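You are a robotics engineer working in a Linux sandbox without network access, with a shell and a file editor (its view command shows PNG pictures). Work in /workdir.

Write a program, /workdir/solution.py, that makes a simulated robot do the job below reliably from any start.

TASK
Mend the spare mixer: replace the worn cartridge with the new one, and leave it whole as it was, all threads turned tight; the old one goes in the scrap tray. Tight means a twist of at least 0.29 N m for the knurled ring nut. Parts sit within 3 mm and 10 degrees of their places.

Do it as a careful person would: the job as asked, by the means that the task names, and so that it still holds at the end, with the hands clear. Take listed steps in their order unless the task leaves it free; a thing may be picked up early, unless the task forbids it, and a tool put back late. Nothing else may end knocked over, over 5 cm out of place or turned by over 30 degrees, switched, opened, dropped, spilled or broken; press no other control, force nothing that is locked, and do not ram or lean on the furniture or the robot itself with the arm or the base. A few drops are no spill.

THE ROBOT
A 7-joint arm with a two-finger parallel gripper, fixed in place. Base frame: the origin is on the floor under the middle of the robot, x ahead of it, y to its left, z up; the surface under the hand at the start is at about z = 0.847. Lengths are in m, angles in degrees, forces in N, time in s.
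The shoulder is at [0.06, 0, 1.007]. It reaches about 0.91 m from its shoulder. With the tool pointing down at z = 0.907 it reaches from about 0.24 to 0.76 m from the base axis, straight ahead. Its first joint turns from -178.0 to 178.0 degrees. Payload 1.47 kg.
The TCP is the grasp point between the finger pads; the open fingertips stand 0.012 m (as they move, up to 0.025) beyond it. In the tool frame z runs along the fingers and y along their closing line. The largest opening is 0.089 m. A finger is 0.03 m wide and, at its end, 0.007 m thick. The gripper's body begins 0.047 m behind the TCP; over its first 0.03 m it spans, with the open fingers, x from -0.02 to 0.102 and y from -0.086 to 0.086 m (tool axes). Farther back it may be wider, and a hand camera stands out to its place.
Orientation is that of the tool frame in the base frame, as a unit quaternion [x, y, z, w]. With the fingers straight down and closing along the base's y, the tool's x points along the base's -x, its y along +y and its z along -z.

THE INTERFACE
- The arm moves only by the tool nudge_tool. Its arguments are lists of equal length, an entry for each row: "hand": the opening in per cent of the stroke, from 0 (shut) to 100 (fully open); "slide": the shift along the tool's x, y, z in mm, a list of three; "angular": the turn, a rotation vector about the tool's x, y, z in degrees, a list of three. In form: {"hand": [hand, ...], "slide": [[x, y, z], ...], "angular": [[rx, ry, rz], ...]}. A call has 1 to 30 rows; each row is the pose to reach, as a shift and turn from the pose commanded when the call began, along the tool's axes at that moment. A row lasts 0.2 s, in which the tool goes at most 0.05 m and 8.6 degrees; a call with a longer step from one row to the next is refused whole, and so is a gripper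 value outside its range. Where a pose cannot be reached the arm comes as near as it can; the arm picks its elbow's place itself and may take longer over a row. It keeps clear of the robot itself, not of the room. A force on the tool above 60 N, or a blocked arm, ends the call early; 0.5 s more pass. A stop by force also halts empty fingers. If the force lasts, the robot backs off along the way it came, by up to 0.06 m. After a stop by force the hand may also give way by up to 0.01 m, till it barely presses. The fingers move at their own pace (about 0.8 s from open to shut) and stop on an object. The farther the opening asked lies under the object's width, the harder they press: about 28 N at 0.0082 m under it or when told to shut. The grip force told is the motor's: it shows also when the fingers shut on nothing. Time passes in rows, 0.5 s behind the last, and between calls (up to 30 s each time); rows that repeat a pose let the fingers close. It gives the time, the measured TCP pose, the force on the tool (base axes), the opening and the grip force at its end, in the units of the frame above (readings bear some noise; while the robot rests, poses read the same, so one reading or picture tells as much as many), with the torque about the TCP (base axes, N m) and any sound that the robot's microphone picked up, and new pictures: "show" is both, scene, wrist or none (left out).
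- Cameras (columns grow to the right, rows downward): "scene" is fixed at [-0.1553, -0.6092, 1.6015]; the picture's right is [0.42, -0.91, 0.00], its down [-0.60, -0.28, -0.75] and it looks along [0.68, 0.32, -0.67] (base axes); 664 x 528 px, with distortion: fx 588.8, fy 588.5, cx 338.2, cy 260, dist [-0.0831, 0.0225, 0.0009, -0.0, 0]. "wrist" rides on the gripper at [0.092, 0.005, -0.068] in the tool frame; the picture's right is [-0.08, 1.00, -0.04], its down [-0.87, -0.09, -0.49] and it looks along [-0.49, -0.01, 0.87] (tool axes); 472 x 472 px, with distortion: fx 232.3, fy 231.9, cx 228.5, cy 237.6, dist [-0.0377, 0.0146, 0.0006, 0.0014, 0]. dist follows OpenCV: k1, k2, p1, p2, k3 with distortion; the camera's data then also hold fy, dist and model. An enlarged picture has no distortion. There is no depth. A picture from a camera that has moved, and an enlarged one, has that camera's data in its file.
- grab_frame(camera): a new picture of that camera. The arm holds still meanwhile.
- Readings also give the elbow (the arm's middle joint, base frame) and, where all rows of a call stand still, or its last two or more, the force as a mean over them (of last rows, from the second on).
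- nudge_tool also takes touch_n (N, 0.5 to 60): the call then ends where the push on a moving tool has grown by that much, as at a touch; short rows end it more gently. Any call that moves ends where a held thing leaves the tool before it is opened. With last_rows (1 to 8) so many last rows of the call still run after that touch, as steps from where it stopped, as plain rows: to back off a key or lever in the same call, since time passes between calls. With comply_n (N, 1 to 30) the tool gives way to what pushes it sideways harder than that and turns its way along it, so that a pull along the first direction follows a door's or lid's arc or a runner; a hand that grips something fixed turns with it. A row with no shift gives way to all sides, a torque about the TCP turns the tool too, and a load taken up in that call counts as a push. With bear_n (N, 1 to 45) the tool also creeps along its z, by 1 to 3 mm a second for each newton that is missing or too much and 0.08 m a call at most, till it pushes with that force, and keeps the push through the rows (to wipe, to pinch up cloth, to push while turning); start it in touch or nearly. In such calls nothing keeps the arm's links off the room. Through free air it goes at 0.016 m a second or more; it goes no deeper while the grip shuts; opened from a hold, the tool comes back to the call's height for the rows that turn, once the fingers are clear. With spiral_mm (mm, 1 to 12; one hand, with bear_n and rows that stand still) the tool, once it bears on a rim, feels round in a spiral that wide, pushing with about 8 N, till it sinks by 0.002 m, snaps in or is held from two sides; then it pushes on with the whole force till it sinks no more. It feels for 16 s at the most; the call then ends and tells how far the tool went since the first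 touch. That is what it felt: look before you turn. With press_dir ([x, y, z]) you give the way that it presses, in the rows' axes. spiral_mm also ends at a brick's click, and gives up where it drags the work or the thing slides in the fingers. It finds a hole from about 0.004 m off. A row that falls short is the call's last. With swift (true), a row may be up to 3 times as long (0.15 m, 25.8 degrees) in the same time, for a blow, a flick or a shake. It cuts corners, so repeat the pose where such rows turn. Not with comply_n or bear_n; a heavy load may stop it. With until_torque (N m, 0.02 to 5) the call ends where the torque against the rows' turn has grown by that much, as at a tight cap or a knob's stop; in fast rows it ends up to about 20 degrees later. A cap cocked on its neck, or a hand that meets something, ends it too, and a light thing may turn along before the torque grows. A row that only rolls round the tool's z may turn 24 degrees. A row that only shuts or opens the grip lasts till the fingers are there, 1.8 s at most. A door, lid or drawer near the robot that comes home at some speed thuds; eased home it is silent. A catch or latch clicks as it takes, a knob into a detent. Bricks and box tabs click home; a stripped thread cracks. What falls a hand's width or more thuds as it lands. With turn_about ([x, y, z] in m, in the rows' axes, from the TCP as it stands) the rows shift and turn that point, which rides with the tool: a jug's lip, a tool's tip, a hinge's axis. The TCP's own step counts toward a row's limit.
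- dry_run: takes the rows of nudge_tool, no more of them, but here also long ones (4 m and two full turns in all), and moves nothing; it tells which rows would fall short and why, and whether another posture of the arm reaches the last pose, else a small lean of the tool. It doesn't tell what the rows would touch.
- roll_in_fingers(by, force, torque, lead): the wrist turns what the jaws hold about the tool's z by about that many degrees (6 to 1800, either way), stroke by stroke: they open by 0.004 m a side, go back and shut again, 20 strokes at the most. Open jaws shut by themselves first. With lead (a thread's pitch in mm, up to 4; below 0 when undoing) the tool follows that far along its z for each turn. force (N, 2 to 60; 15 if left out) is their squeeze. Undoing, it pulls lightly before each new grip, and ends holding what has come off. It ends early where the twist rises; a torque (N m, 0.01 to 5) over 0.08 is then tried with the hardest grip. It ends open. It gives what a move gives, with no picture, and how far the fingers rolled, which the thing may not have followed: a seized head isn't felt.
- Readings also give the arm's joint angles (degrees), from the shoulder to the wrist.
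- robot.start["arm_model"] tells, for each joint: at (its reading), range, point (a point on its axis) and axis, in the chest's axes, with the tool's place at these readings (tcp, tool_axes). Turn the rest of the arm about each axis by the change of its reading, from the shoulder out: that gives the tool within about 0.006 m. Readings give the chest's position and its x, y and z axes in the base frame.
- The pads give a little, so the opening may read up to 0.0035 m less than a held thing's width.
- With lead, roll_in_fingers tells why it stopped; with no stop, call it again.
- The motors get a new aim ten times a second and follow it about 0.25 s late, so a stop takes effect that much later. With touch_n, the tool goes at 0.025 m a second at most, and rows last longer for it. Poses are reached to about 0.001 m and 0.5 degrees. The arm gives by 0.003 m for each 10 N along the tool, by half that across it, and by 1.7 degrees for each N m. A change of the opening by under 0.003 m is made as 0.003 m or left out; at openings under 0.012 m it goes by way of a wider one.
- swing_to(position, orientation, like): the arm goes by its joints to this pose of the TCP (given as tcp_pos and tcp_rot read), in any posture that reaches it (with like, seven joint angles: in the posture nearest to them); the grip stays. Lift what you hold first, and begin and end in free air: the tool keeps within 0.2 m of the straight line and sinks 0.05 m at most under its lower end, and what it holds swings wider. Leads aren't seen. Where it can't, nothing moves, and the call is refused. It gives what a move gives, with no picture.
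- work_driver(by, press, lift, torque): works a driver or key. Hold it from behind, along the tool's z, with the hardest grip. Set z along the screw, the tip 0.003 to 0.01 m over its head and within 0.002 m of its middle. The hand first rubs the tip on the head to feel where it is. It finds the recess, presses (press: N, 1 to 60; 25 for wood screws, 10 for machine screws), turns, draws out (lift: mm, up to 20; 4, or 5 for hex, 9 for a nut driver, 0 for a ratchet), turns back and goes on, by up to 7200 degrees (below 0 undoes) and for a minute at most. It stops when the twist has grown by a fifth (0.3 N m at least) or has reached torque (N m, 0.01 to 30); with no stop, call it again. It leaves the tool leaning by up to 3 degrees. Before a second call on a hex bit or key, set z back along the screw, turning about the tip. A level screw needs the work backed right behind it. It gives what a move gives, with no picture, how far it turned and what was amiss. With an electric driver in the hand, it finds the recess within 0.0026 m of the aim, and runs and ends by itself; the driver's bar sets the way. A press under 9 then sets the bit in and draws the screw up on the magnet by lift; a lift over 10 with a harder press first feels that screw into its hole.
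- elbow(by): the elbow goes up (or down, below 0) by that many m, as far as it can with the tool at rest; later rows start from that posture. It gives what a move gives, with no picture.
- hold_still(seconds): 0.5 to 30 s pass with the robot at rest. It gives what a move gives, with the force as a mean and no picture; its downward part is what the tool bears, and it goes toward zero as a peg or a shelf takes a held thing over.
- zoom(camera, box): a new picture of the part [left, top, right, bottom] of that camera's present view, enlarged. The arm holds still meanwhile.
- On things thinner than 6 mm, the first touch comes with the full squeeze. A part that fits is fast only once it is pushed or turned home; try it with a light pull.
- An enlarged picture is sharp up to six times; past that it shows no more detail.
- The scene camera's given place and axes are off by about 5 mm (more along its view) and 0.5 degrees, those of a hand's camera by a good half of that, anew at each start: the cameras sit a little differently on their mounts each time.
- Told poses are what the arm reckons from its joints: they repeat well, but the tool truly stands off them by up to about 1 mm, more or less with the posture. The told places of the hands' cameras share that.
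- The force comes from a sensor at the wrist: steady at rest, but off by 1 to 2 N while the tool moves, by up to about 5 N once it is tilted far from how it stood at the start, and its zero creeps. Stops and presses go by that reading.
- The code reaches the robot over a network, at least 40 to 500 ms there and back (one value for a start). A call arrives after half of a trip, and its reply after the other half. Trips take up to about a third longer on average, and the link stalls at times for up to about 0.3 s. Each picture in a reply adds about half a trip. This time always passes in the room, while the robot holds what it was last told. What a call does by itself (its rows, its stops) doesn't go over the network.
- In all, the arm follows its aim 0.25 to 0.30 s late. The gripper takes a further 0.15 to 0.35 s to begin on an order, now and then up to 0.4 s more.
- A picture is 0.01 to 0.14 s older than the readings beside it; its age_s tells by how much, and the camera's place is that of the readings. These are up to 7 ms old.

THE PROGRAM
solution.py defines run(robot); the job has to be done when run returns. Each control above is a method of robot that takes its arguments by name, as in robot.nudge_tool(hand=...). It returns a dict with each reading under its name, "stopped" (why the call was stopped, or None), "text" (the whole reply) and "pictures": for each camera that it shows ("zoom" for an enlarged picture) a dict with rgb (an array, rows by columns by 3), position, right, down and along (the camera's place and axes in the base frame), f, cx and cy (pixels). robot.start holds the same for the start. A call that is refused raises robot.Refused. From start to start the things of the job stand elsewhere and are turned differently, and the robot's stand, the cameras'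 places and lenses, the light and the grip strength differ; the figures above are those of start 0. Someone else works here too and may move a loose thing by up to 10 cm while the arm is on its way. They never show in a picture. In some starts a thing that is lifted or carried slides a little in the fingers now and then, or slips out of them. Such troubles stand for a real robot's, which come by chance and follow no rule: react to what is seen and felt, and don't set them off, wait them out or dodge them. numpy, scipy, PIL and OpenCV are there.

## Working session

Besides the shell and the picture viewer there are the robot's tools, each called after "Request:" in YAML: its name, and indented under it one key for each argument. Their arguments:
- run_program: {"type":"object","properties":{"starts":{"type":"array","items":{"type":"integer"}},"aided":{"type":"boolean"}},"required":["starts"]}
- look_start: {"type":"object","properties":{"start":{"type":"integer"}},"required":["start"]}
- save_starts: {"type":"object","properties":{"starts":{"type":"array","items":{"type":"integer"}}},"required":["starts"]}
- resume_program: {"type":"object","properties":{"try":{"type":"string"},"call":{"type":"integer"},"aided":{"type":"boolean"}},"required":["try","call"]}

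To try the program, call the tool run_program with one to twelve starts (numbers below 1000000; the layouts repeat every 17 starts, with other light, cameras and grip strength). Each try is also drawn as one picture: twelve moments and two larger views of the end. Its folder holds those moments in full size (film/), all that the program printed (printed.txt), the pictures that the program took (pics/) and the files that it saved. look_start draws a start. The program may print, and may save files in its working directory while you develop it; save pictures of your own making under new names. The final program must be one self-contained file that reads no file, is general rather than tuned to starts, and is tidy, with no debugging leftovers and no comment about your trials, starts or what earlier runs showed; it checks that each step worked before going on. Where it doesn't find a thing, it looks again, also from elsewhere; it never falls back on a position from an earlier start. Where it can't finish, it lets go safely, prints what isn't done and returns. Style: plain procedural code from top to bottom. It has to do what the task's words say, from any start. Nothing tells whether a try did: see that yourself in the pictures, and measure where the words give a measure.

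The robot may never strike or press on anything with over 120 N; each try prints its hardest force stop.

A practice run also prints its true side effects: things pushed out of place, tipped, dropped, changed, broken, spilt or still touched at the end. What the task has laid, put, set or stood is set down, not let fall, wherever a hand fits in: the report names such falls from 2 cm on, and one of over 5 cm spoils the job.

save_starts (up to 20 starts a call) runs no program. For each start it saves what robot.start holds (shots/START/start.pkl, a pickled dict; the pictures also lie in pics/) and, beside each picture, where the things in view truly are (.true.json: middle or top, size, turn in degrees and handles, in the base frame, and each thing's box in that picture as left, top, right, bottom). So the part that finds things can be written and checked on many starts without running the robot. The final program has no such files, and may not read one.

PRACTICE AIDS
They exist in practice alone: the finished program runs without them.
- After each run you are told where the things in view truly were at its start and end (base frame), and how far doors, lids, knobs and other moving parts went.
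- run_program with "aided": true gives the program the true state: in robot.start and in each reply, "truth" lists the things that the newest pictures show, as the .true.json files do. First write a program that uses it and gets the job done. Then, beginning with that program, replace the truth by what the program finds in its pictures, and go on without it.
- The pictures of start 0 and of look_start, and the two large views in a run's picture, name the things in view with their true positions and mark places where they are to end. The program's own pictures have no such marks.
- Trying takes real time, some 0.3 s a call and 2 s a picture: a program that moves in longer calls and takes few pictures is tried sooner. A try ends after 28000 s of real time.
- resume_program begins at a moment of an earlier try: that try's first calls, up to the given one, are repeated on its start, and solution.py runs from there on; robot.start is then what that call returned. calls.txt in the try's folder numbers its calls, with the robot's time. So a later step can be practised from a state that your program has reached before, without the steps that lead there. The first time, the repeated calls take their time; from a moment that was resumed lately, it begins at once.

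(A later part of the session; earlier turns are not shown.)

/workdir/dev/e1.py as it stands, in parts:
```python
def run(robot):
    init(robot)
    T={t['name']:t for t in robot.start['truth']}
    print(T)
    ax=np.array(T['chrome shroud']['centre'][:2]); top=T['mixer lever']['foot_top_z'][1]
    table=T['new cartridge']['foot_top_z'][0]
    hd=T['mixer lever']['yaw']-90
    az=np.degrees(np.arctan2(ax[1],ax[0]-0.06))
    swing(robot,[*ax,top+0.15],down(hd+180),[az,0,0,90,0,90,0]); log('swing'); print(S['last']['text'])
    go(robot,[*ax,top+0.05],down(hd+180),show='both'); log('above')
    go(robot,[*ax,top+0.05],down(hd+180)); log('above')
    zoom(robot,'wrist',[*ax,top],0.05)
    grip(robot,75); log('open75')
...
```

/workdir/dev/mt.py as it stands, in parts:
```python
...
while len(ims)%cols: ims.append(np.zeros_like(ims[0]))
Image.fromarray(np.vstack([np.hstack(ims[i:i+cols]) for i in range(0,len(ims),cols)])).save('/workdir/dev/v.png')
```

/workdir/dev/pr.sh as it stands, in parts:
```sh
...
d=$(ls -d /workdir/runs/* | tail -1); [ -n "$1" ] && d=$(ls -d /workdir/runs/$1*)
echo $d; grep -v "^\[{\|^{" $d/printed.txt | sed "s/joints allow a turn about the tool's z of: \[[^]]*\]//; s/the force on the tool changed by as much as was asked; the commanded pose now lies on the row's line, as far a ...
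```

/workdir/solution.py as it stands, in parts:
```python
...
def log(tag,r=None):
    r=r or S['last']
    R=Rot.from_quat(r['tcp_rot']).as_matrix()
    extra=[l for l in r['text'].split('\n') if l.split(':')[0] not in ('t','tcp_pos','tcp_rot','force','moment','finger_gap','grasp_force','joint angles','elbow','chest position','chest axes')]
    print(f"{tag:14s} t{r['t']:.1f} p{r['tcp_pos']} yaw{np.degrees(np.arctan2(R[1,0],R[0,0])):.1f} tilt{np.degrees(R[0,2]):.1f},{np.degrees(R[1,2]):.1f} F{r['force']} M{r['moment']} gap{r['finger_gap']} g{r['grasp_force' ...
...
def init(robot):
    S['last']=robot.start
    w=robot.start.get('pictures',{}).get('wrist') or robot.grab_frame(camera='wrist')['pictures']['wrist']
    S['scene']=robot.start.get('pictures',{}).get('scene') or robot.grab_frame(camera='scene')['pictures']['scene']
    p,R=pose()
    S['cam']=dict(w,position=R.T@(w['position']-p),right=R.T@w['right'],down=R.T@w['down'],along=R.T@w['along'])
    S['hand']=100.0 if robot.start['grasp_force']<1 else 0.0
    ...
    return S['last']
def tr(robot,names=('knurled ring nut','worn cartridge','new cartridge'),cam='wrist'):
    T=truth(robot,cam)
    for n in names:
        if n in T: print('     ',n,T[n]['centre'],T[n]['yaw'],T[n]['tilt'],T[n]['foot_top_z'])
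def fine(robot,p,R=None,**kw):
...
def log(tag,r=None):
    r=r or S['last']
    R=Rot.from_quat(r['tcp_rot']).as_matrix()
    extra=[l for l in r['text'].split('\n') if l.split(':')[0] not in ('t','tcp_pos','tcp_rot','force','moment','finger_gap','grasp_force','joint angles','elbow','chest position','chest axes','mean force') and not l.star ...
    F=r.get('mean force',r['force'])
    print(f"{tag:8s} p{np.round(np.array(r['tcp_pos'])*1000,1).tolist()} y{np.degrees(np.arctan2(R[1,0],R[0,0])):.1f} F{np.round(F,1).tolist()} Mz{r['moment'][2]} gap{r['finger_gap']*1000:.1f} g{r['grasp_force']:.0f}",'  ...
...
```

```bash
cd /workdir && df -h . | tail -1 && cat > dev/a1.py <<'E'
import numpy as np, cv2, pickle
from scipy.spatial.transform import Rotation as Rot
S={}
META=[]
SHOULDER=np.array([0.06,0,1.007])
CELL=0.005
def wrap(a): return (a+180)%360-180
def unit(a): return np.array([np.cos(np.radians(a)),np.sin(np.radians(a))])
def pose():
    r=S['last']; return np.array(r['tcp_pos'],float), Rot.from_quat(r['tcp_rot']).as_matrix()
def down(yaw):
    c,s=unit(yaw); return np.array([[c,s,0],[s,-c,0],[0,0,-1.0]])
def yaw_now():
    R=pose()[1]; return np.degrees(np.arctan2(R[1,0],R[0,0]))
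def bearing(p): return np.degrees(np.arctan2(p[1],p[0]-SHOULDER[0]))
def force(): return np.array(S['last'].get('mean force',S['last']['force']))
def log(tag):
    r=S['last']
    extra=[l for l in r['text'].split('\n') if l.split(':')[0] not in ('t','tcp_pos','tcp_rot','force','moment','finger_gap','grasp_force','joint angles','elbow','chest position','chest axes','mean force') and not l.startswith('joints allow')]
    extra=' | '.join(extra).replace("the force on the tool changed by as much as was asked","TOUCH").replace("; the commanded pose now lies on the row's line, as far along as the tool got","")
    print(f"{tag:10s} t{r['t']:.0f} p{np.round(np.array(r['tcp_pos'])*1000,1).tolist()} y{yaw_now():.1f} F{np.round(force(),1).tolist()} Mz{r['moment'][2]} gap{r['finger_gap']*1000:.1f} g{r['grasp_force']:.0f}",extra)
class Lost(Exception): pass
def rows(slide,ang=None,hand=None,**kw):
    n=len(slide)
    if hand is not None: S['hand']=float(hand)
    if ang is None: ang=np.zeros((n,3))
    S['last']=S['robot'].nudge_tool(hand=[S['hand']]*n,slide=np.asarray(slide,float).tolist(),angular=np.asarray(ang,float).tolist(),**kw)
    st=S['last']['stopped']
    if (st and 'as much as was asked' not in st) or 'heard' in S['last']['text']: log('!!')
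    if st and ('left' in st or 'slip' in st) and S.get('carry'): raise Lost(st)
    return st
def go(p,yaw=None,step=0.04,**kw):
    p=np.asarray(p,float)
    while True:
        p0,R0=pose(); y0=yaw_now()
        if yaw is None: yaw=y0
        dy=wrap(bearing(p)-bearing(p0))-(wrap(bearing(p)-yaw)-wrap(bearing(p0)-y0))
        n=max(1,int(np.ceil(max(np.linalg.norm(p-p0)/step,abs(dy)/7.5))))
        k=np.arange(1,min(n,22)+1)/n
        ang=[Rot.from_matrix(R0.T@down(y0+dy*t)).as_rotvec(degrees=True) for t in k]
        st=rows(k[:,None]*(R0.T@(p-p0))*1000,ang,**kw)
        if n<=22 or st: return st
def fine(p,yaw,**kw):
    p=np.asarray(p,float)
    st=go(p,yaw,**kw)
    for i in range(3):
        if st or np.linalg.norm(pose()[0]-p)<0.0005: break
        go(pose()[0]+0.6*(p-pose()[0]),yaw)
    return st
def jaws(gap): rows(np.zeros((1,3)),hand=np.clip(gap/0.0889*100,0,100))
def still(n=3): rows(np.zeros((n,3)))
def project(pic,P):
    P=np.asarray(P,float)-pic['position']
    z=P@pic['along']; x=P@pic['right']/z; y=P@pic['down']/z
    if 'dist' in pic:
        k1,k2,p1,p2,k3=pic['dist']; r2=x*x+y*y; g=1+r2*(k1+r2*(k2+r2*k3))
        x,y=x*g+2*p1*x*y+p2*(r2+2*x*x),y*g+p1*(r2+2*y*y)+2*p2*x*y
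    return np.stack([pic['f']*x+pic['cx'],pic.get('fy',pic['f'])*y+pic['cy']],-1)
def wrist():
    p,R=pose(); c=S['cam']
    return dict(c,position=p+R@c['position'],right=R@c['right'],down=R@c['down'],along=R@c['along'])
def note(r,tag):
    for t in r['truth']:
        if 'centre' in t or t['name'] not in S['T'] or 'centre' not in S['T'][t['name']]: S['T'][t['name']]=t
        if 'top' in t: S['traytop']=t['top']
    for c,p in r['pictures'].items():
        META.append(dict(tag=tag,cam=c,pic={k:v for k,v in p.items() if k!='rgb'},tcp=pose(),gap=S['last']['finger_gap'],truth=dict(S['T'])))
    pickle.dump(META,open('meta.pkl','wb'))
def grab(cam,tag): note(S['robot'].grab_frame(camera=cam),tag)
def zoom(cam,P,rad,tag):
    pic=wrist() if cam=='wrist' else S['scene']
    u,v=project(pic,P); h,w=pic['rgb'].shape[:2]
    r=min(rad*pic['f']/((np.asarray(P)-pic['position'])@pic['along']),h/2-1)
    u=np.clip(u,r,w-r);v=np.clip(v,r,h-r)
    note(S['robot'].zoom(camera=cam,box=[int(u-r),int(v-r),int(u+r),int(v+r)]),tag)
def inhand(name):
    t=S['T'][name]; p,R=pose()
    print('     inhand',name,np.round(R.T@(np.array(t['centre'])-p)*1000,1),'dyaw',round(wrap(t['yaw']-yaw_now()),1),'tilt',t['tilt'])
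def top_reach(xy):
    r=np.hypot(xy[...,0]-0.06,xy[...,1])-0.076
    return 1.007-0.247+np.sqrt(np.maximum(0.642**2-r*r,0))
def tips(gap): return np.interp(gap,[0,0.02,0.045,0.07,0.089],[0.025,0.0245,0.0225,0.018,0.012])
def hull(gap):
    pts=[]
    for x0,x1,y,dz in [(-.015,.015,gap/2+.012,-0.02),(-.015,.015,gap/2+.04,0.02),(-.03,.03,.086,0.045),(0,.115,.025,0.045),(-.07,.05,.06,0.08),(-.12,.12,.12,0.19)]:
        for x in np.linspace(x0,x1,int((x1-x0)/0.02)+2):
            for yy in np.linspace(-y,y,int(2*y/0.02)+2): pts.append((x,yy,dz))
    return np.array(pts)
def build_map(skip=()):
    H=np.zeros((240,240),np.float32); o=S['ax']-0.6; S['o']=o
    def box(c,size,yaw,h):
        m=np.zeros(H.shape,np.uint8)
        u,v=unit(yaw),unit(yaw+90)
        P=np.array([np.array(c[:2])+a*u*size[0]/2+b*v*size[1]/2 for a,b in [(1,1),(1,-1),(-1,-1),(-1,1)]])
        cv2.fillPoly(m,[np.round((P-o)/CELL).astype(np.int32)[:,::-1]],1); np.maximum(H,m*h,out=H)
    for n,t in S['T'].items():
        if n in skip: continue
        if n=='leaflet':
            for k in range(1,11):
                box(np.array(t['centre'][:2])+unit(t['yaw']+90)*t['size'][1]*(k-1)/20,[t['size'][0],t['size'][1]*(11-k)/10],t['yaw'],t['size'][2]*k/10)
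        elif 'centre' in t: box(t['centre'],t['size'],t['yaw'],t['foot_top_z'][1]-S['table'])
        else: box(t['top'],np.array(t['size'])+0.01,t['yaw'],0.03)
    box(S['ax'],[0.11,0.2],S['hd'],0.02); box(S['ax']+0.045*unit(S['hd']),[0.15,0.03],S['hd'],0.09); box(S['ax'],[0.05,0.05],S['hd'],0.11*S['sz'])
    S['H']=cv2.dilate(H,cv2.getStructuringElement(cv2.MORPH_ELLIPSE,(7,7)))
def floor_at(xy,yaw,pts):
    W=np.asarray(xy)[...,None,:]+pts[:,:2]@down(yaw)[:2,:2].T
    i=np.clip(np.round((W-S['o'])/CELL).astype(int),0,239)
    h=S['H'][i[...,0],i[...,1]]
    return S['table']+np.where(h>0,h-pts[:,2],-1).max(-1)
def travel(xy,yaw,z,extra=None):
    p0=pose()[0]; y0=yaw_now(); xy=np.asarray(xy)
    pts=hull(0.089)
    if extra is not None: pts=np.vstack([pts,extra])
    dy=wrap(bearing(xy)-bearing(p0))-(wrap(bearing(xy)-yaw)-wrap(bearing(p0)-y0))
    h=max(floor_at(p0[:2]+(xy-p0[:2])*t,y0+dy*t,pts) for t in np.linspace(0,1,30))+0.02
    h=max(h,z)
    if h>p0[2]: go([*p0[:2],h])
    go([*xy,h],yaw)
    if z<h: go([*xy,max(z,floor_at(xy,yaw,pts)+0.015)],yaw)
def best_yaw(xy,z,gap,cands):
    ok=[y for y in cands if abs(wrap(bearing(xy)-y))<160]
    return min(ok,key=lambda y:(max(floor_at(xy,y,hull(gap)[hull(gap)[:,2]>0.03])-z,0)))
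def pick_spot(name):
    build_map(skip=[name])
    g=np.arange(-0.3,0.3,0.01); XY=S['ax']+np.stack(np.meshgrid(g,g),-1).reshape(-1,2)
    r=np.hypot(XY[:,0]-0.06,XY[:,1]); d=(XY-S['ax'])
    XY=XY[(r>0.33)&(r<0.66)&(d@unit(S['hd'])<0.14)]
    pts=np.vstack([hull(0.089),[(0.045*np.cos(a),0.045*np.sin(a),-0.03) for a in np.arange(0,6.3,0.3)]]+([[(-x,0,-0.03) for x in np.arange(0,0.1,0.01)]] if 'lever' in name else []))
    best=None
    for dy in (0,30,-30,60,-60,90,-90):
        y=S['hd']+180+dy
        c=np.linalg.norm(XY-S['ax'],axis=1)+abs(dy)*0.0003+10*(floor_at(XY,y,pts)>S['table']+0.015)
        i=c.argmin()
        if best is None or c[i]<best[0]: best=(c[i],XY[i],y)
    return best[1],best[2]
def relax(target=0):
    for i in range(5):
        f=force()[2]-target
        if abs(f)<2.5: break
        rows([[0,0,-0.4*f]]*3)
def touch(z,n=3,step=0.002):
    p=pose()[0]; return go([p[0],p[1],z],step=step,touch_n=n)
def probe(xy,yaw,z,gap,tag):
    jaws(gap); fine([*xy,z+0.025+0.008],yaw,step=0.02); touch(z+0.025-0.01); log(tag+' probe'); print('    ext',round(pose()[0][2]-z,4))
    zt=pose()[0][2]
    go([*xy,zt+0.01],yaw); return zt
def pull(d):
    n=int(d/0.002)
    rows([[0,0,-2*k] for k in range(1,min(n,30)+1)]); log('pulled')
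def carry_pts(name,drop):
    pts=[(0.025*np.cos(a),0.025*np.sin(a),-drop) for a in np.arange(0,6.3,0.5)]
    if 'lever' in name: pts+=[(-x,0,-0.01) for x in np.arange(0,0.1,0.01)]
    return np.array(pts)
def hub(name):
    t=S['T'][name]; c=np.array(t['centre'][:2])
    if 'lever' in name or 'cartridge' in name: c=c-unit(t['yaw']-90)*(t['size'][1]-t['size'][0])/2
    return c
def park(name,drop,spot=None,yaw=None,floor=0):
    S['carry']=name
    zoom('wrist',pose()[0]-[0,0,0.01],0.045,'held '+name); inhand(name)
    if spot is None: spot,yaw=pick_spot(name)
    build_map(skip=[name])
    travel(spot,yaw,S['table']+drop+0.012+floor,carry_pts(name,drop))
    go([*spot,S['table']+drop+0.012+floor],yaw)
    zoom('wrist',pose()[0]-[0,0,0.01],0.045,'low '+name); inhand(name)
    touch(S['table']+drop-0.01); log('set')
    S['carry']=None
    S['parked'][name]=(pose()[0],yaw_now(),S['last']['finger_gap'])
    jaws(S['last']['finger_gap']+0.025)
    go(pose()[0]+[0,0,0.06],yaw)
    zoom('wrist',[*spot,S['table']+0.02],0.05,'parked '+name)
    build_map()
def fetch(name,drop):
    p,yaw,gap=S['parked'][name]
    build_map()
    jaws(gap+0.025)
    travel(p[:2],yaw,p[2]+0.06)
    zoom('wrist',[*p[:2],S['table']+0.02],0.05,'refetch '+name); grab('wrist','refetchwide '+name)
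    c=hub(name)
    if np.linalg.norm(c-p[:2])>0.003:
        print('MOVED',name,c-p[:2],S['T'][name]); p=np.array([*c,p[2]])
        if 'lever' in name: yaw=S['T'][name]['yaw']+90
        build_map(); travel(p[:2],yaw,p[2]+0.06)
    fine(p,yaw,step=0.015); jaws(0); log('grip')
    S['carry']=name
    go(p+[0,0,0.02],yaw)
    zoom('wrist',pose()[0]-[0,0,0.01],0.045,'lifted '+name); inhand(name)
def bring(name,drop,z):
    build_map(skip=[name])
    travel(S['ax'],S['hd']+180,z,carry_pts(name,drop))
    fine([*S['ax'],z],S['hd']+180)
    zoom('wrist',pose()[0]-[0,0,0.01],0.045,'brought '+name); inhand(name)
    S['carry']=None
def push(home,name):
    touch(home-0.002,n=6); log('touch'); print('     over home',round(pose()[0][2]-home,4))
    for i in range(25):
        rows([[0,0,2],[0,0,4],[0,0,4],[0,0,4]]); print('     push',round((pose()[0][2]-home)*1000,1),force()[2])
        if force()[2]>42 or (pose()[0][2]<home+0.0006 and force()[2]>20): break
    relax(); jaws(S['last']['finger_gap']+0.025); go(pose()[0]+[0,0,0.05])
    zoom('wrist',[*S['ax'],home-0.01],0.045,'fitted '+name); print('   ',S['T'][name])
def look(P,yaw,dist,tilt,rad,tag):
    cam=np.array([*(P[:2]+unit(yaw)*dist*np.sin(np.radians(tilt))),P[2]+dist*np.cos(np.radians(tilt))])
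    p=cam-down(yaw)@S['cam']['position']
    r=np.hypot(p[0]-0.06,p[1])
    if top_reach(p[:2])<p[2]: print('out of reach',tag); return
    travel(p[:2],yaw,p[2]); zoom('wrist',P,rad,tag)
def job(robot):
    T=S['T']
    S['ax']=ax=np.array(T['chrome shroud']['centre'][:2]); top=T['mixer lever']['foot_top_z'][1]
    S['table']=table=T['new cartridge']['foot_top_z'][0]; S['hd']=hd=T['mixer lever']['yaw']-90
    S['sz']=sz=(top-table)/0.16; Y=hd+180
    zoom('scene',[*ax,table+0.08],0.12,'scene mixer')
    p0=pose()[0]; z0=p0[2]
    b=bearing(p0); up=min(z0+0.05,top_reach(p0[:2])-0.01)
    go([*p0[:2],up])
    S['last']=robot.swing_to(position=[p0[0],p0[1],up],orientation=Rot.from_matrix(down(b)).as_quat().tolist(),like=[b,0,0,90,0,90,0]); log('swing'); print(S['last']['joint angles'])
    b=bearing(ax); r=np.hypot(ax[0]-0.06,ax[1]); rmax=0.076+np.sqrt(0.635**2-(z0+0.247-1.007)**2)
    for db,dr,w in [(25,-0.02,-45),(12,-0.25,-140),(-5,-0.05,0),(-22,-0.25,140),(-35,-0.02,45)]:
        rr=np.clip(r+dr,0.3,rmax); go([*(SHOULDER[:2]+rr*unit(b+db)),z0],b+db-w); grab('wrist','survey'); 
    grab('scene','survey scene')
    build_map()
    P=np.array([*ax,top])
    for dy,tilt in [(0,5),(-75,35),(75,35)]: look(P,b+dy,0.2,tilt,0.09,'lever')
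    cc=hub('new cartridge'); P=np.array([*cc,table+0.03])
    look(P,bearing(cc),0.25,0,0.04,'cart early')
    travel(ax,Y,top+0.04)
    probe(ax,Y,top,0,'lever')
    zl=table+0.125*sz+0.0225+0.004
    jaws(0.075); fine([*(ax+0.002*unit(Y+90)),zl],Y,step=0.015); log('at'); jaws(0); still(); log('grip'); jaws(0.075)
    fine([*ax,zl],Y); log('at'); jaws(0); still(); log('grip')
    zoom('wrist',pose()[0]-[0,0,0.01],0.045,'gripped mixer lever'); inhand('mixer lever')
    S['carry']='mixer lever'; pull(0.04); park('mixer lever',0.0265)
    travel(ax,Y,top+0.02)
    zoom('wrist',[*ax,table+0.12*sz],0.045,'bare shroud')
    probe(ax,Y,table+0.12*sz,0.026,'shroud')
    zs=table+0.091*sz+0.022+0.005
    jaws(0.07); fine([*ax,zs],Y+90,step=0.015); log('at'); jaws(0); still(); log('grip'); a=pose()[0][:2]; jaws(0.07)
    fine([*ax,zs],Y,step=0.015); log('at'); jaws(0); still(); log('grip'); c=pose()[0][:2]; jaws(0.07)
    new=unit(Y)*(a@unit(Y))+unit(Y+90)*(c@unit(Y+90)); print('axis',new,new-ax); S['ax']=ax=new
    fine([*ax,zs],Y); jaws(0); log('grip')
    zoom('wrist',pose()[0]-[0,0,0.01],0.045,'gripped chrome shroud'); inhand('chrome shroud')
    S['carry']='chrome shroud'; pull(0.03); go([*ax,table+0.145*sz+0.04],Y,step=0.01); park('chrome shroud',0.027)
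    travel(ax,Y,top+0.02)
    zoom('wrist',[*ax,table+0.115*sz],0.045,'bare nut'); print(T['knurled ring nut'],T['worn cartridge'])
    probe(ax,Y,T['knurled ring nut']['foot_top_z'][1],0.024,'nut')
    zn=table+0.094*sz+0.0228+0.004
    jaws(0.06); turned=0
    for s in range(10):
        fine([*ax,zn+turned/360*0.0015],b-100,step=0.015); jaws(0)
        if s==0:
            for i in range(3): rows(np.zeros((3,3)),[[0,0,-3]]*3); log('undo')
        rows([[0,0,-0.083*k] for k in range(1,25)][::2][:12]+[[0,0,-1]]*12,[[0,0,-8*k] for k in range(1,25)]); turned+=192
        z=pose()[0][2]; rows([[0,0,-2],[0,0,-4],[0,0,-4],[0,0,-4]]); log('tug'); 
        if pose()[0][2]-z>0.0025 and force()[2]>-3: break
        rows([[0,0,4]]); jaws(0.055)
    print('free after',turned)
    jaws(0.055); zf=table+0.0985*sz+0.0228+0.004
    fine([*ax,zf],Y); jaws(0)
    zoom('wrist',pose()[0]-[0,0,0.01],0.045,'gripped knurled ring nut'); inhand('knurled ring nut'); print(T['knurled ring nut'])
    S['carry']='knurled ring nut'; go([*ax,table+0.145*sz+0.04],Y,step=0.008); park('knurled ring nut',0.027)
    travel(ax,Y,top+0.02)
    zoom('wrist',[*ax,table+0.115*sz],0.045,'bare old')
    probe(ax,Y,table+0.145*sz,0.0,'stem')
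    zc=table+0.111*sz+0.0245+0.002; drop=zc-table-0.081*sz
    jaws(0.04); fine([*ax,zc],Y,step=0.015); jaws(0); log('grip')
    zoom('wrist',pose()[0]-[0,0,0.01],0.045,'gripped worn cartridge'); inhand('worn cartridge')
    S['carry']='worn cartridge'; pull(0.055)
    grab('scene','tray scene'); tray=np.array(S['traytop'][:2]); r=np.hypot(tray[0]-0.06,tray[1]); tray-=unit(bearing(tray))*max(r-0.69,0)
    build_map(skip=['worn cartridge'])
    park('worn cartridge',drop,tray,best_yaw(tray,table+drop,0.045,[bearing(tray)+d for d in (0,45,-45,90,-90,135,-135)]),floor=0.005)
    print('tray',tray,S['traytop'])
    look(np.array([*ax,table+0.11*sz]),b,0.16,0,0.035,'seat')
    for k in range(3):
        cc=hub('new cartridge'); P=np.array([*cc,table+0.03])
        yc=best_yaw(cc,table+drop,0.045,[bearing(cc)+d for d in (0,45,-45,90,-90)])
        look(P,yc,0.17,0,0.035,'cart top'); look(P,yc,0.17,33,0.045,'cart side'); grab('wrist','cart wide')
        if np.linalg.norm(hub('new cartridge')-cc)<0.003: break
        print('MOVED cart',hub('new cartridge')-cc); build_map()
    cc=hub('new cartridge'); lug=T['new cartridge']['yaw']-90
    build_map(skip=['new cartridge'])
    cands=[lug+180+d for d in (0,30,-30,60,-60,90,-90,120,-120) if abs(wrap(b-Y-d))<150]
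    yc=best_yaw(cc,table+drop,0.04,cands); d=wrap(yc-lug-180)
    jaws(0.04); travel(cc,yc,table+0.11); fine([*cc,table+drop],yc,step=0.015); jaws(0); log('grip')
    zoom('wrist',pose()[0]-[0,0,0.01],0.045,'gripped new cartridge'); inhand('new cartridge')
    S['carry']='new cartridge'
    S['hd']+=d; bring('new cartridge',drop,zc+0.038*sz); S['hd']-=d
    push(zc,'new cartridge')
    fetch('knurled ring nut',0.027); bring('knurled ring nut',0.027,table+0.145*sz+0.035)
    touch(zf-0.005,n=5,step=0.003); log('nut on'); print('    over free',pose()[0][2]-zf)
    turned=0
    for s in range(12):
        y=yaw_now(); n=int((100-wrap(b-y))/8)
        st=rows([[0,0,1+0.033*k] for k in range(1,n+1)],[[0,0,8*k] for k in range(1,n+1)],until_torque=0.15); turned+=(y-yaw_now())%360; log('screw')
        if st: break
        z=pose()[0][2]; jaws(0.055); fine([*ax,z],b+100); jaws(0)
    print('turned',turned)
    for i in range(15):
        still(); log('tight')
        if S['last']['moment'][2]>0.38: break
        rows(np.zeros((2,3)),[[0,0,2],[0,0,3]])
    jaws(0.06); go(pose()[0]+[0,0,0.05])
    zoom('wrist',[*ax,table+0.115*sz],0.045,'fitted nut'); print(T['knurled ring nut'],T['new cartridge'])
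    fetch('chrome shroud',0.027); bring('chrome shroud',0.027,table+0.145*sz+0.035); push(zs,'chrome shroud')
    fetch('mixer lever',0.027); bring('mixer lever',0.027,table+0.145*sz+0.035); push(zl,'mixer lever')
    go(pose()[0]+[0,0,0.04]); grab('scene','end')
def run(robot):
    S.update(robot=robot,last=robot.start,hand=100.0,T={},parked={},scene=robot.start['pictures']['scene'])
    w=robot.start['pictures']['wrist']; p,R=pose()
    S['cam']=dict(w,position=R.T@(w['position']-p),right=R.T@w['right'],down=R.T@w['down'],along=R.T@w['along'])
    note(robot.start,'start')
    try: job(robot); print('DONE')
    except Lost as e:
        name=S['carry']; S['carry']=None
        still(10); grab('wrist','lost'); grab('scene','lost'); print('LOST',name,e,S['T'][name])
    print(' '*3000)
E
cp dev/a1.py solution.py
```

```text
/dev/vda        252G  1.5G   80G   2% /
```

Request:
run_program:
  starts: [1,8,16]
  aided: true

```text
start 1: the program ran to its end; ended at 547 s after 363 calls; force stops 0; side effects: none; picture: runs/008_start1/film.png
truly, at the start (base frame, m): new cartridge middle [0.311, -0.323, 0.863], turned 138.0 degrees; chrome shroud middle [0.453, -0.4, 0.936], turned -140.0 degrees; mixer lever middle [0.434, -0.377, 0.973], turned -140.0 degrees; scrap tray top [0.271, -0.539, 0.835], turned -129.0 degrees; bath salt box middle [0.132, -0.378, 0.883], turned 17.0 degrees
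truly, at the end (base frame, m): chrome shroud middle [0.453, -0.4, 0.936], turned -141.0 degrees; mixer lever middle [0.434, -0.377, 0.973], turned -140.0 degrees; worn cartridge middle [0.27, -0.538, 0.867], turned -157.0 degrees; scrap tray top [0.271, -0.54, 0.835], turned -129.0 degrees; mini shower gel middle [0.608, -0.343, 0.879], turned 103.0 degrees; hand cream tube middle [0.455, -0.211, 0.903], turned 100.0 degrees; leaflet middle [0.608, -0.611, 0.973], turned -156.0 degrees; scrap tray middle [0.271, -0.54, 0.844], turned -129.0 degrees; bath salt box middle [0.132, -0.378, 0.883], turned 17.0 degrees

start 8: the program ran to its end; ended at 614 s after 372 calls; force stops 0; side effects: none; picture: runs/008_start8/film.png
truly, at the start (base frame, m): new cartridge middle [0.44, -0.384, 0.691], turned 118.0 degrees; chrome shroud middle [0.597, -0.239, 0.755], turned -128.0 degrees; mixer lever middle [0.576, -0.222, 0.787], turned -128.0 degrees; scrap tray top [0.385, -0.464, 0.668], turned -141.0 degrees; deodorant can middle [0.164, -0.392, 0.744], turned -171.0 degrees; bath salt box middle [0.43, -0.052, 0.712], turned -63.0 degrees
truly, at the end (base frame, m): chrome shroud middle [0.597, -0.239, 0.755], turned -128.0 degrees; mixer lever middle [0.576, -0.221, 0.787], turned -129.0 degrees; worn cartridge middle [0.384, -0.463, 0.695], turned -144.0 degrees; scrap tray top [0.385, -0.464, 0.668], turned -141.0 degrees; leaflet middle [0.799, -0.403, 0.796], turned -120.0 degrees; bath salt box middle [0.43, -0.052, 0.712], turned -63.0 degrees; scrap tray middle [0.385, -0.464, 0.676], turned -141.0 degrees

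start 16: the program ran to its end; ended at 568 s after 380 calls; force stops 0; side effects: none; picture: runs/008_start16/film.png
truly, at the start (base frame, m): new cartridge middle [0.451, -0.575, 0.622], turned 133.0 degrees; chrome shroud middle [0.52, -0.422, 0.683], turned -135.0 degrees; mixer lever middle [0.501, -0.402, 0.714], turned -135.0 degrees; scrap tray top [0.271, -0.568, 0.598], turned 102.0 degrees
truly, at the end (base frame, m): chrome shroud middle [0.52, -0.422, 0.683], turned -135.0 degrees; mixer lever middle [0.501, -0.402, 0.715], turned -135.0 degrees; worn cartridge middle [0.271, -0.567, 0.625], turned -160.0 degrees; scrap tray top [0.271, -0.568, 0.598], turned 102.0 degrees; leaflet middle [0.719, -0.632, 0.716], turned -124.0 degrees; scrap tray middle [0.271, -0.568, 0.605], turned 102.0 degrees; shampoo bottle middle [0.155, -0.38, 0.704], turned 103.0 degrees
```

```bash
cd /workdir; grep -v "push\|^at\|^ *$" runs/008_start8/printed.txt | sed "s/'name': //; s/'size': \[[^]]*\], //g; s/stopped in row//" | cut -c1-170
```

```text
swing      t5 p[377.4, -268.3, 1136.1] y-40.1 F[-0.2, 0.0, -0.1] Mz0.0 gap88.9 g0 
[-40.9, -10.7, 0.6, 100.5, 0.0, 90.2, -0.1]
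lever probe t53 p[597.4, -238.6, 820.5] y-37.9 F[-0.4, 0.1, 0.6] Mz0.01 gap0.0 g22  9: TOUCH
    ext 0.0185
grip       t62 p[597.5, -238.3, 798.9] y-38.2 F[-2.6, -1.1, 0.6] Mz0.01 gap40.7 g28 
grip       t71 p[597.9, -238.3, 798.0] y-37.9 F[2.1, 1.2, -0.3] Mz-0.03 gap40.7 g28 
     inhand mixer lever [-27.3   0.6  11.1] dyaw -90.1 tilt 0
!!         t76 p[597.0, -238.9, 838.2] y-37.9 F[-0.4, -0.2, -0.8] Mz0.0 gap40.7 g28 heard: pop
pulled     t76 p[597.0, -238.9, 838.2] y-37.9 F[-0.4, -0.2, -0.8] Mz0.0 gap40.7 g28 heard: pop
     inhand mixer lever [-27.7   0.2  12.3] dyaw -90.1 tilt 0
     inhand mixer lever [-27.8   0.8  11.4] dyaw -90.1 tilt 0
set        t85 p[587.4, -68.6, 690.8] y-38.4 F[-0.3, -0.5, 0.4] Mz0.0 gap40.7 g28  9: TOUCH
shroud probe t101 p[596.6, -238.4, 792.5] y-37.8 F[-0.5, 0.1, 0.6] Mz0.0 gap25.5 g0  6: TOUCH
    ext 0.025
grip       t111 p[597.1, -239.1, 769.5] y52.1 F[0.1, 0.2, 0.1] Mz0.01 gap45.1 g28 
grip       t120 p[597.8, -238.4, 769.5] y-38.2 F[1.8, 1.4, -0.1] Mz-0.03 gap45.1 g27 
axis [ 0.59770493 -0.23832572] [0.00070493 0.00067428]
grip       t125 p[597.4, -238.3, 769.8] y-37.9 F[-0.1, 0.2, 0.1] Mz-0.01 gap45.1 g28 
     inhand chrome shroud [ 0.1  0.7 14.8] dyaw -90.1 tilt 0
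!!         t130 p[597.1, -238.1, 799.6] y-37.9 F[0.0, 0.1, -0.4] Mz-0.01 gap45.1 g28 heard: pop
pulled     t130 p[597.1, -238.1, 799.6] y-37.9 F[0.0, 0.1, -0.4] Mz-0.01 gap45.1 g28 heard: pop
     inhand chrome shroud [-0.8  0.7 14.9] dyaw -90.1 tilt 1
     inhand chrome shroud [-0.4  0.3 15.4] dyaw -90.1 tilt 1
set        t140 p[427.1, -268.4, 691.1] y-38.4 F[-0.5, 0.1, 0.0] Mz-0.01 gap45.1 g27  8: TOUCH
{'knurled ring nut', 'centre': [0.597, -0.239, 0.755], 'yaw': -174.0, 'tilt': 0, 'foot_top_z': [0.745, 0.764]} {'name': 'worn cartridge', 'centre': [0.596, -0.238, 0.761]
nut probe  t156 p[597.5, -238.1, 789.1] y-37.9 F[-0.4, 0.0, 0.7] Mz0.0 gap24.4 g0  6: TOUCH
    ext 0.0251
undo       t167 p[597.9, -238.1, 771.9] y-121.4 F[-0.4, -0.1, 0.8] Mz-0.02 gap39.6 g28 
undo       t169 p[597.9, -238.1, 771.9] y-118.2 F[-0.1, 0.7, 1.0] Mz0.02 gap39.6 g27 
undo       t170 p[597.8, -238.1, 771.9] y-115.2 F[-0.6, 0.1, 0.8] Mz-0.02 gap39.6 g28 
tug        t177 p[597.5, -238.5, 772.9] y76.6 F[3.4, -1.0, -8.2] Mz-0.03 gap39.6 g28 
tug        t200 p[597.9, -238.6, 773.4] y68.1 F[1.0, -2.8, -9.7] Mz0.03 gap39.6 g28 
tug        t222 p[597.9, -237.9, 774.9] y68.5 F[6.2, -0.1, -7.3] Mz-0.03 gap39.6 g28 
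tug        t244 p[597.5, -238.4, 779.3] y68.1 F[0.3, 0.7, -0.5] Mz0.0 gap39.6 g28 
free after 768
     inhand knurled ring nut [-0.6  0.1 17.4] dyaw -80.2 tilt 1
{'knurled ring nut', 'centre': [0.597, -0.238, 0.758], 'yaw': -118.0, 'tilt': 1, 'foot_top_z': [0.748, 0.767]}
     inhand knurled ring nut [ 0.2  0.3 17.8] dyaw -80.7 tilt 0
     inhand knurled ring nut [-0.4  0.1 17.9] dyaw -81.0 tilt 0
set        t266 p[708.0, -98.6, 690.9] y-38.0 F[-0.4, -0.1, 0.2] Mz0.0 gap39.6 g28  9: TOUCH
stem probe t284 p[598.3, -238.4, 813.3] y-37.4 F[-0.1, -0.1, 0.8] Mz0.0 gap0.0 g22  7: TOUCH
    ext 0.0242
grip       t290 p[597.7, -237.9, 786.5] y-38.3 F[-0.9, -0.3, 0.2] Mz0.0 gap17.6 g28 
     inhand worn cartridge [-1.8  0.4 25.5] dyaw -89.7 tilt 0
pulled     t296 p[598.6, -238.3, 840.7] y-38.2 F[-0.5, -0.2, -0.1] Mz0.0 gap17.6 g28 
     inhand worn cartridge [-1.4  0.8 25.7] dyaw -89.8 tilt 0
     inhand worn cartridge [-2.2  0.1 26.3] dyaw -89.8 tilt 1
set        t304 p[385.3, -463.4, 720.4] y-55.2 F[-0.2, 0.4, 0.0] Mz0.0 gap17.6 g28  9: TOUCH
tray [ 0.385 -0.464] [0.385, -0.464, 0.668]
grip       t329 p[438.9, -385.1, 717.6] y-152.1 F[-0.3, 0.1, 0.3] Mz0.01 gap17.6 g27 
     inhand new cartridge [-1.5  0.5 26.6] dyaw -89.9 tilt 0
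     inhand new cartridge [-1.6 -0.2 25.3] dyaw -89.2 tilt 0
touch      t345 p[597.8, -238.3, 787.5] y-37.9 F[-0.2, -0.3, 1.1] Mz0.0 gap17.6 g28  18: TOUCH
     over home 0.0013
    {'new cartridge', 'centre': [0.597, -0.238, 0.761], 'yaw': -127.0, 'tilt': 0, 'foot_top_z': [0.734, 0.789]}
grip       t373 p[707.3, -98.0, 690.4] y-38.3 F[-0.5, 0.2, 0.0] Mz0.0 gap39.6 g28 
     inhand knurled ring nut [ 2.2 -0.5 15. ] dyaw -80.8 tilt 0
     inhand knurled ring nut [ 0.5  0.3 17.7] dyaw -80.9 tilt 0
nut on     t388 p[597.3, -238.0, 774.6] y-38.2 F[-1.0, 0.2, 0.3] Mz-0.01 gap39.6 g28  18: TOUCH
    over free -0.0011562500000000808
screw      t390 p[598.1, -237.9, 774.4] y-118.3 F[-1.4, 0.5, 2.3] Mz0.03 gap39.6 g28 
screw      t406 p[597.4, -238.6, 773.8] y-124.1 F[-1.4, -0.4, 3.2] Mz0.03 gap39.2 g28 
screw      t421 p[597.7, -238.0, 773.5] y-116.2 F[-0.7, 0.4, 2.7] Mz0.02 gap39.2 g27 
screw      t440 p[597.9, -238.1, 772.5] y-124.1 F[-3.2, 1.9, 4.9] Mz-0.02 gap39.6 g28 
screw      t458 p[597.5, -238.5, 771.9] y-116.2 F[-2.0, 0.7, 3.9] Mz0.0 gap39.6 g27 
screw      t477 p[597.8, -237.9, 771.1] y-116.1 F[1.3, 1.1, 1.5] Mz-0.01 gap39.2 g28 
!!         t489 p[597.9, -238.3, 771.2] y47.3 F[1.8, -1.0, 0.4] Mz-0.26 gap39.6 g28  6: the torque grew by the amount asked; the commanded pose is now the measured one
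screw      t489 p[597.9, -238.3, 771.2] y47.3 F[1.8, -1.0, 0.4] Mz-0.26 gap39.6 g28  6: the torque grew by the amount asked; the commanded pose is now the measured one
turned 1085.0491193670377
tight      t490 p[597.9, -238.3, 771.2] y47.6 F[-0.5, -0.1, 1.3] Mz-0.11 gap39.6 g28 
tight      t493 p[597.9, -238.3, 771.2] y44.6 F[-0.7, -0.1, 1.3] Mz0.13 gap39.6 g28 
tight      t496 p[597.9, -238.3, 771.1] y41.8 F[-0.7, 0.2, 1.2] Mz0.0 gap39.6 g28 
tight      t498 p[597.9, -238.3, 771.0] y38.9 F[-0.6, -0.1, 0.9] Mz0.33 gap39.6 g28 
tight      t501 p[597.9, -238.3, 770.8] y36.3 F[-0.8, -0.3, 1.0] Mz0.13 gap39.6 g27 
tight      t503 p[598.0, -238.3, 770.4] y33.1 F[-0.5, 0.0, 0.9] Mz0.11 gap39.6 g28 
tight      t506 p[598.1, -238.2, 770.3] y30.3 F[0.4, -0.4, 0.5] Mz0.34 gap39.6 g28 
tight      t508 p[598.4, -237.8, 770.4] y27.4 F[1.6, 0.6, 0.4] Mz0.35 gap39.6 g28 
tight      t512 p[598.0, -238.2, 770.2] y23.9 F[-2.0, 0.3, -0.6] Mz-0.1 gap39.6 g28 
tight      t514 p[598.5, -238.0, 770.4] y21.2 F[0.5, -0.8, -3.5] Mz0.35 gap39.2 g28 
tight      t517 p[598.7, -237.9, 770.5] y18.2 F[0.5, 0.1, -1.5] Mz0.04 gap39.2 g28 
tight      t520 p[598.6, -238.0, 770.4] y15.3 F[0.7, -0.3, -3.1] Mz0.19 gap38.7 g28 
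tight      t522 p[598.7, -238.0, 770.4] y12.4 F[-0.4, -0.5, -3.4] Mz-0.08 gap39.2 g28 
tight      t525 p[598.7, -238.1, 770.3] y9.5 F[-0.3, -0.3, -3.9] Mz0.32 gap39.2 g28 
tight      t527 p[599.0, -238.1, 770.3] y6.7 F[0.6, -0.5, -4.0] Mz0.66 gap39.2 g28 
{'knurled ring nut', 'centre': [0.597, -0.239, 0.753], 'yaw': -148.0, 'tilt': 0, 'foot_top_z': [0.744, 0.763]} {'name': 'new cartridge', 'centre': [0.596, -0.238, 0.761],
grip       t546 p[426.6, -268.2, 691.2] y-38.7 F[-0.6, 0.4, 0.4] Mz0.0 gap45.1 g27 
     inhand chrome shroud [-0.3  0.1 15. ] dyaw -89.7 tilt 0
     inhand chrome shroud [-1.4  1.3 16.1] dyaw -89.9 tilt 0
touch      t564 p[598.6, -238.6, 771.3] y-38.2 F[-1.5, 0.2, 0.9] Mz0.0 gap45.1 g28  7: TOUCH
     over home 0.0018
!!         t567 p[598.3, -238.7, 769.9] y-38.2 F[-6.2, 1.7, 12.1] Mz-0.01 gap45.1 g28 heard: snap
    {'chrome shroud', 'centre': [0.597, -0.239, 0.755], 'yaw': -128.0, 'tilt': 0, 'foot_top_z': [0.743, 0.767]}
grip       t590 p[587.2, -68.8, 690.6] y-38.3 F[-1.1, 0.1, 0.4] Mz-0.02 gap40.7 g28 
     inhand mixer lever [-27.6   0.3  11.6] dyaw -90.7 tilt 0
     inhand mixer lever [-28.1   0.   12.1] dyaw -90.8 tilt 0
touch      t601 p[598.1, -238.4, 799.2] y-38.2 F[-2.4, 0.4, 5.0] Mz0.01 gap40.7 g28 
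     over home 0.0009
!!         t604 p[597.8, -238.4, 798.1] y-38.2 F[-9.0, 3.2, 15.7] Mz0.01 gap40.7 g28 heard: snap
    {'mixer lever', 'centre': [0.576, -0.221, 0.787], 'yaw': -129.0, 'tilt': 0, 'foot_top_z': [0.771, 0.802]}
DONE
```

```bash
cd /workdir && for s in 1 16; do grep "probe\|ext\|axis\|tug\|free\|undo\|turned\|tight\|!!\|MOVED\|reach\|over home" runs/008_start$s/printed.txt | sed "s/'name': //; s/'size': \[[^]]*\], //g; s/stopped in row//" | cut -c1-130; done; ls runs/008_start1/pics/*.png | wc -l; ls runs/008_start1
```

```text
lever probe t45 p[453.1, -399.8, 1008.7] y-49.8 F[-0.1, 0.2, 0.7] Mz0.0 gap0.0 g22  10: TOUCH
    ext 0.0177
!!         t68 p[453.3, -399.2, 1022.3] y-49.8 F[0.0, -0.5, -1.2] Mz-0.01 gap44.4 g28 heard: pop
shroud probe t88 p[452.7, -399.8, 976.3] y-49.8 F[-0.4, 0.4, 0.6] Mz0.0 gap26.0 g0  6: TOUCH
    ext 0.0253
axis [ 0.45390033 -0.39989627] [0.00090033 0.00010373]
!!         t120 p[454.0, -399.9, 978.7] y-49.7 F[-0.2, 0.2, 0.5] Mz0.0 gap49.1 g28 heard: pop
nut probe  t145 p[454.5, -399.8, 971.2] y-50.2 F[0.2, 0.4, 0.8] Mz0.0 gap24.0 g0  7: TOUCH
    ext 0.0262
undo       t153 p[454.1, -399.6, 951.5] y-142.7 F[-0.0, 0.2, 1.1] Mz-0.08 gap42.8 g28 
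undo       t155 p[454.1, -399.6, 951.5] y-140.0 F[0.1, 0.3, 1.1] Mz-0.06 gap42.8 g27 
undo       t156 p[454.1, -399.6, 951.5] y-136.8 F[0.0, 0.4, 1.2] Mz0.01 gap42.8 g28 
tug        t163 p[453.8, -399.9, 952.3] y55.3 F[2.3, -1.3, -7.6] Mz0.03 gap42.8 g28 
tug        t180 p[453.6, -399.8, 953.5] y46.8 F[1.0, -3.2, -7.3] Mz0.02 gap42.8 g28 
tug        t200 p[453.6, -400.0, 954.7] y46.2 F[-2.4, 0.3, -6.4] Mz0.03 gap43.2 g28 
tug        t221 p[453.9, -399.5, 955.0] y46.5 F[3.3, -0.8, -5.4] Mz0.01 gap42.8 g28 
tug        t241 p[453.9, -400.2, 960.0] y46.2 F[0.2, 0.6, -0.6] Mz-0.01 gap42.8 g28 
free after 960
stem probe t271 p[453.9, -400.1, 1000.5] y-50.3 F[-0.3, 1.3, 0.9] Mz0.0 gap0.0 g22  7: TOUCH
    ext 0.0245
     over home 0.02
    over free 0.0035999999999999366
!!         t451 p[454.5, -399.5, 957.6] y10.7 F[-0.2, 2.1, 2.1] Mz-0.13 gap43.2 g28  7: the torque grew by the amount asked; the c
turned 916.4533453473617
tight      t452 p[454.5, -399.5, 957.6] y11.0 F[2.1, 0.7, 1.0] Mz0.01 gap43.2 g28 
tight      t454 p[454.4, -399.5, 957.5] y8.4 F[0.2, 0.5, 0.8] Mz0.2 gap43.2 g28 
tight      t456 p[454.5, -399.6, 957.4] y5.5 F[-0.3, 0.0, 0.5] Mz0.31 gap43.2 g27 
tight      t459 p[454.1, -399.6, 957.4] y2.6 F[-0.4, 0.7, 0.5] Mz0.2 gap42.8 g27 
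tight      t461 p[454.5, -399.6, 957.4] y-0.7 F[1.3, -0.3, 0.9] Mz0.09 gap42.3 g26 
tight      t463 p[454.9, -399.8, 957.2] y-3.1 F[3.8, -0.4, 0.6] Mz0.41 gap42.3 g26 
     over home 0.0008
!!         t501 p[454.4, -400.1, 948.9] y-50.4 F[-6.7, 7.9, 26.8] Mz-0.02 gap48.8 g28 heard: snap
     over home 0.0127
!!         t539 p[453.3, -398.9, 982.8] y-49.6 F[-9.2, 9.4, 22.0] Mz-0.03 gap44.4 g28 heard: snap
lever probe t46 p[520.1, -421.8, 747.4] y-45.0 F[0.2, -0.2, 0.3] Mz0.01 gap0.0 g23  10: TOUCH
    ext 0.0184
!!         t65 p[520.2, -422.3, 766.3] y-44.9 F[-0.1, -0.1, -1.0] Mz-0.01 gap40.3 g28 heard: pop
shroud probe t86 p[519.7, -422.0, 720.5] y-45.0 F[0.0, -0.3, 0.3] Mz0.0 gap26.5 g0  6: TOUCH
    ext 0.025
axis [ 0.5206 -0.4218] [0.0006 0.0002]
!!         t113 p[519.9, -422.0, 728.5] y-45.0 F[0.0, -0.3, -0.2] Mz0.0 gap44.7 g28 heard: pop
nut probe  t136 p[521.0, -422.6, 715.8] y-44.8 F[-0.1, 0.1, 0.8] Mz0.0 gap23.9 g0  7: TOUCH
    ext 0.0248
undo       t146 p[520.5, -421.8, 700.9] y-139.6 F[0.2, -0.7, 1.0] Mz-0.05 gap39.3 g28 
undo       t147 p[520.5, -421.8, 700.9] y-136.6 F[0.1, -0.2, 0.9] Mz0.06 gap39.3 g28 
undo       t148 p[520.5, -421.8, 700.9] y-133.6 F[0.1, -0.3, 1.0] Mz-0.02 gap39.3 g28 
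tug        t155 p[520.5, -422.0, 701.6] y58.6 F[3.4, -3.1, -7.0] Mz0.02 gap39.3 g28 
tug        t173 p[520.5, -422.0, 702.4] y49.4 F[2.8, -2.7, -5.6] Mz0.03 gap39.3 g28 
tug        t191 p[520.8, -421.7, 702.8] y49.4 F[3.2, -2.2, -7.6] Mz-0.02 gap39.3 g27 
tug        t211 p[520.4, -421.8, 703.4] y49.6 F[3.2, -3.2, -7.2] Mz0.03 gap39.3 g28 
tug        t228 p[520.5, -421.8, 704.5] y49.4 F[3.0, -2.8, -7.2] Mz0.02 gap39.3 g28 
tug        t248 p[520.0, -422.4, 708.7] y49.4 F[-1.1, -2.6, -2.1] Mz0.0 gap39.3 g28 
free after 1152
stem probe t279 p[520.4, -422.1, 740.4] y-45.0 F[-0.1, 0.2, 1.0] Mz0.0 gap0.0 g22  7: TOUCH
    ext 0.024
     over home 0.0003
    over free 0.009106249999999982
!!         t460 p[520.8, -422.1, 706.3] y-35.9 F[0.2, 0.1, 1.2] Mz-0.2 gap39.3 g28  14: the torque grew by the amount asked; the c
turned 1166.5547993769467
tight      t462 p[520.8, -422.1, 706.3] y-35.6 F[-0.2, 0.5, 0.9] Mz-0.04 gap39.3 g27 
tight      t464 p[520.9, -422.3, 706.3] y-37.8 F[0.6, -0.6, 0.6] Mz0.26 gap39.3 g27 
tight      t466 p[520.9, -422.3, 706.3] y-40.9 F[0.2, -0.3, 0.7] Mz0.17 gap39.3 g27 
tight      t468 p[520.9, -422.4, 706.3] y-43.9 F[0.3, -0.2, 0.4] Mz0.22 gap39.5 g28 
tight      t470 p[520.9, -422.4, 706.3] y-47.2 F[0.1, -0.2, 0.7] Mz0.21 gap39.3 g28 
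tight      t473 p[520.9, -422.5, 706.4] y-50.3 F[0.1, -0.2, 0.5] Mz0.11 gap39.3 g27 
tight      t475 p[520.9, -422.5, 706.4] y-53.2 F[0.2, -0.7, 0.8] Mz0.06 gap38.7 g27 
tight      t477 p[520.9, -422.5, 706.4] y-55.8 F[-0.0, -0.5, 0.8] Mz0.23 gap38.7 g26 
tight      t479 p[520.9, -422.6, 706.4] y-58.8 F[0.2, -0.2, 0.7] Mz0.32 gap39.3 g27 
tight      t482 p[520.7, -422.6, 706.5] y-62.0 F[-0.3, -0.6, 0.8] Mz0.36 gap39.3 g27 
tight      t484 p[520.7, -422.6, 706.5] y-65.0 F[0.3, -0.4, 0.8] Mz0.18 gap39.3 g28 
tight      t486 p[520.7, -422.6, 706.4] y-67.8 F[0.7, -0.6, 0.8] Mz0.24 gap39.5 g28 
tight      t488 p[520.6, -422.5, 706.4] y-71.0 F[-0.1, -0.2, 1.0] Mz0.23 gap39.3 g27 
tight      t490 p[520.5, -422.5, 706.4] y-74.0 F[0.1, -0.1, 0.7] Mz-0.02 gap39.3 g27 
tight      t493 p[520.5, -422.6, 706.5] y-77.3 F[0.2, 0.0, 0.8] Mz0.02 gap38.7 g27 
     over home 0.0014
!!         t527 p[520.3, -422.0, 698.1] y-45.0 F[-8.3, 8.5, 20.7] Mz-0.01 gap44.7 g28 heard: snap
     over home 0.0012
56
calls.txt
film
film.png
meta.pkl
pics
printed.txt
solution.py
```

```bash
cd /workdir && cat > dev/data.py <<'E'
import pickle,glob,numpy as np,cv2
from PIL import Image
def load(run,tags=None):
    M=pickle.load(open(f'{run}/meta.pkl','rb'))
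    fs=sorted(glob.glob(f'{run}/pics/*.png'),key=lambda f:(int(f.split('/')[-1].split('_')[0]),f))
    assert len(fs)==len(M),(run,len(fs),len(M))
    out=[]
    for m,f in zip(M,fs):
        m['file']=f
        if tags is None or any(m['tag']==t or (t.endswith('*') and m['tag'].startswith(t[:-1])) for t in tags):
            m['pic']['rgb']=np.array(Image.open(f).convert('RGB')); out.append(m)
    return out
def sheet(ims,cols,size,labels=None,out='/workdir/dev/v.png'):
    o=[]
    for i,im in enumerate(ims):
        if im.ndim==2: im=np.dstack([im]*3)
        im=np.clip(im,0,255).astype(np.uint8)
        h,w=im.shape[:2]; s=size/max(h,w)
        im=cv2.resize(im,None,fx=s,fy=s,interpolation=cv2.INTER_AREA)
        c=np.zeros((size,size,3),np.uint8); c[:im.shape[0],:im.shape[1]]=im[:size,:size]
        if labels: cv2.putText(c,str(labels[i]),(3,12),0,0.4,(255,255,0),1)
        o.append(c)
    while len(o)%cols: o.append(np.zeros_like(o[0]))
    Image.fromarray(np.vstack([np.hstack(o[i:i+cols]) for i in range(0,len(o),cols)])).save(out)
E
cd dev && python3 -c "
from data import *
M=load('../runs/008_start8')
M=[m for m in M if not m['tag'].startswith(('low','gripped','refetch','start','lifted'))]
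sheet([m['pic']['rgb'] for m in M],8,245,[m['tag'] for m in M])"
```

```text
(no output)
```

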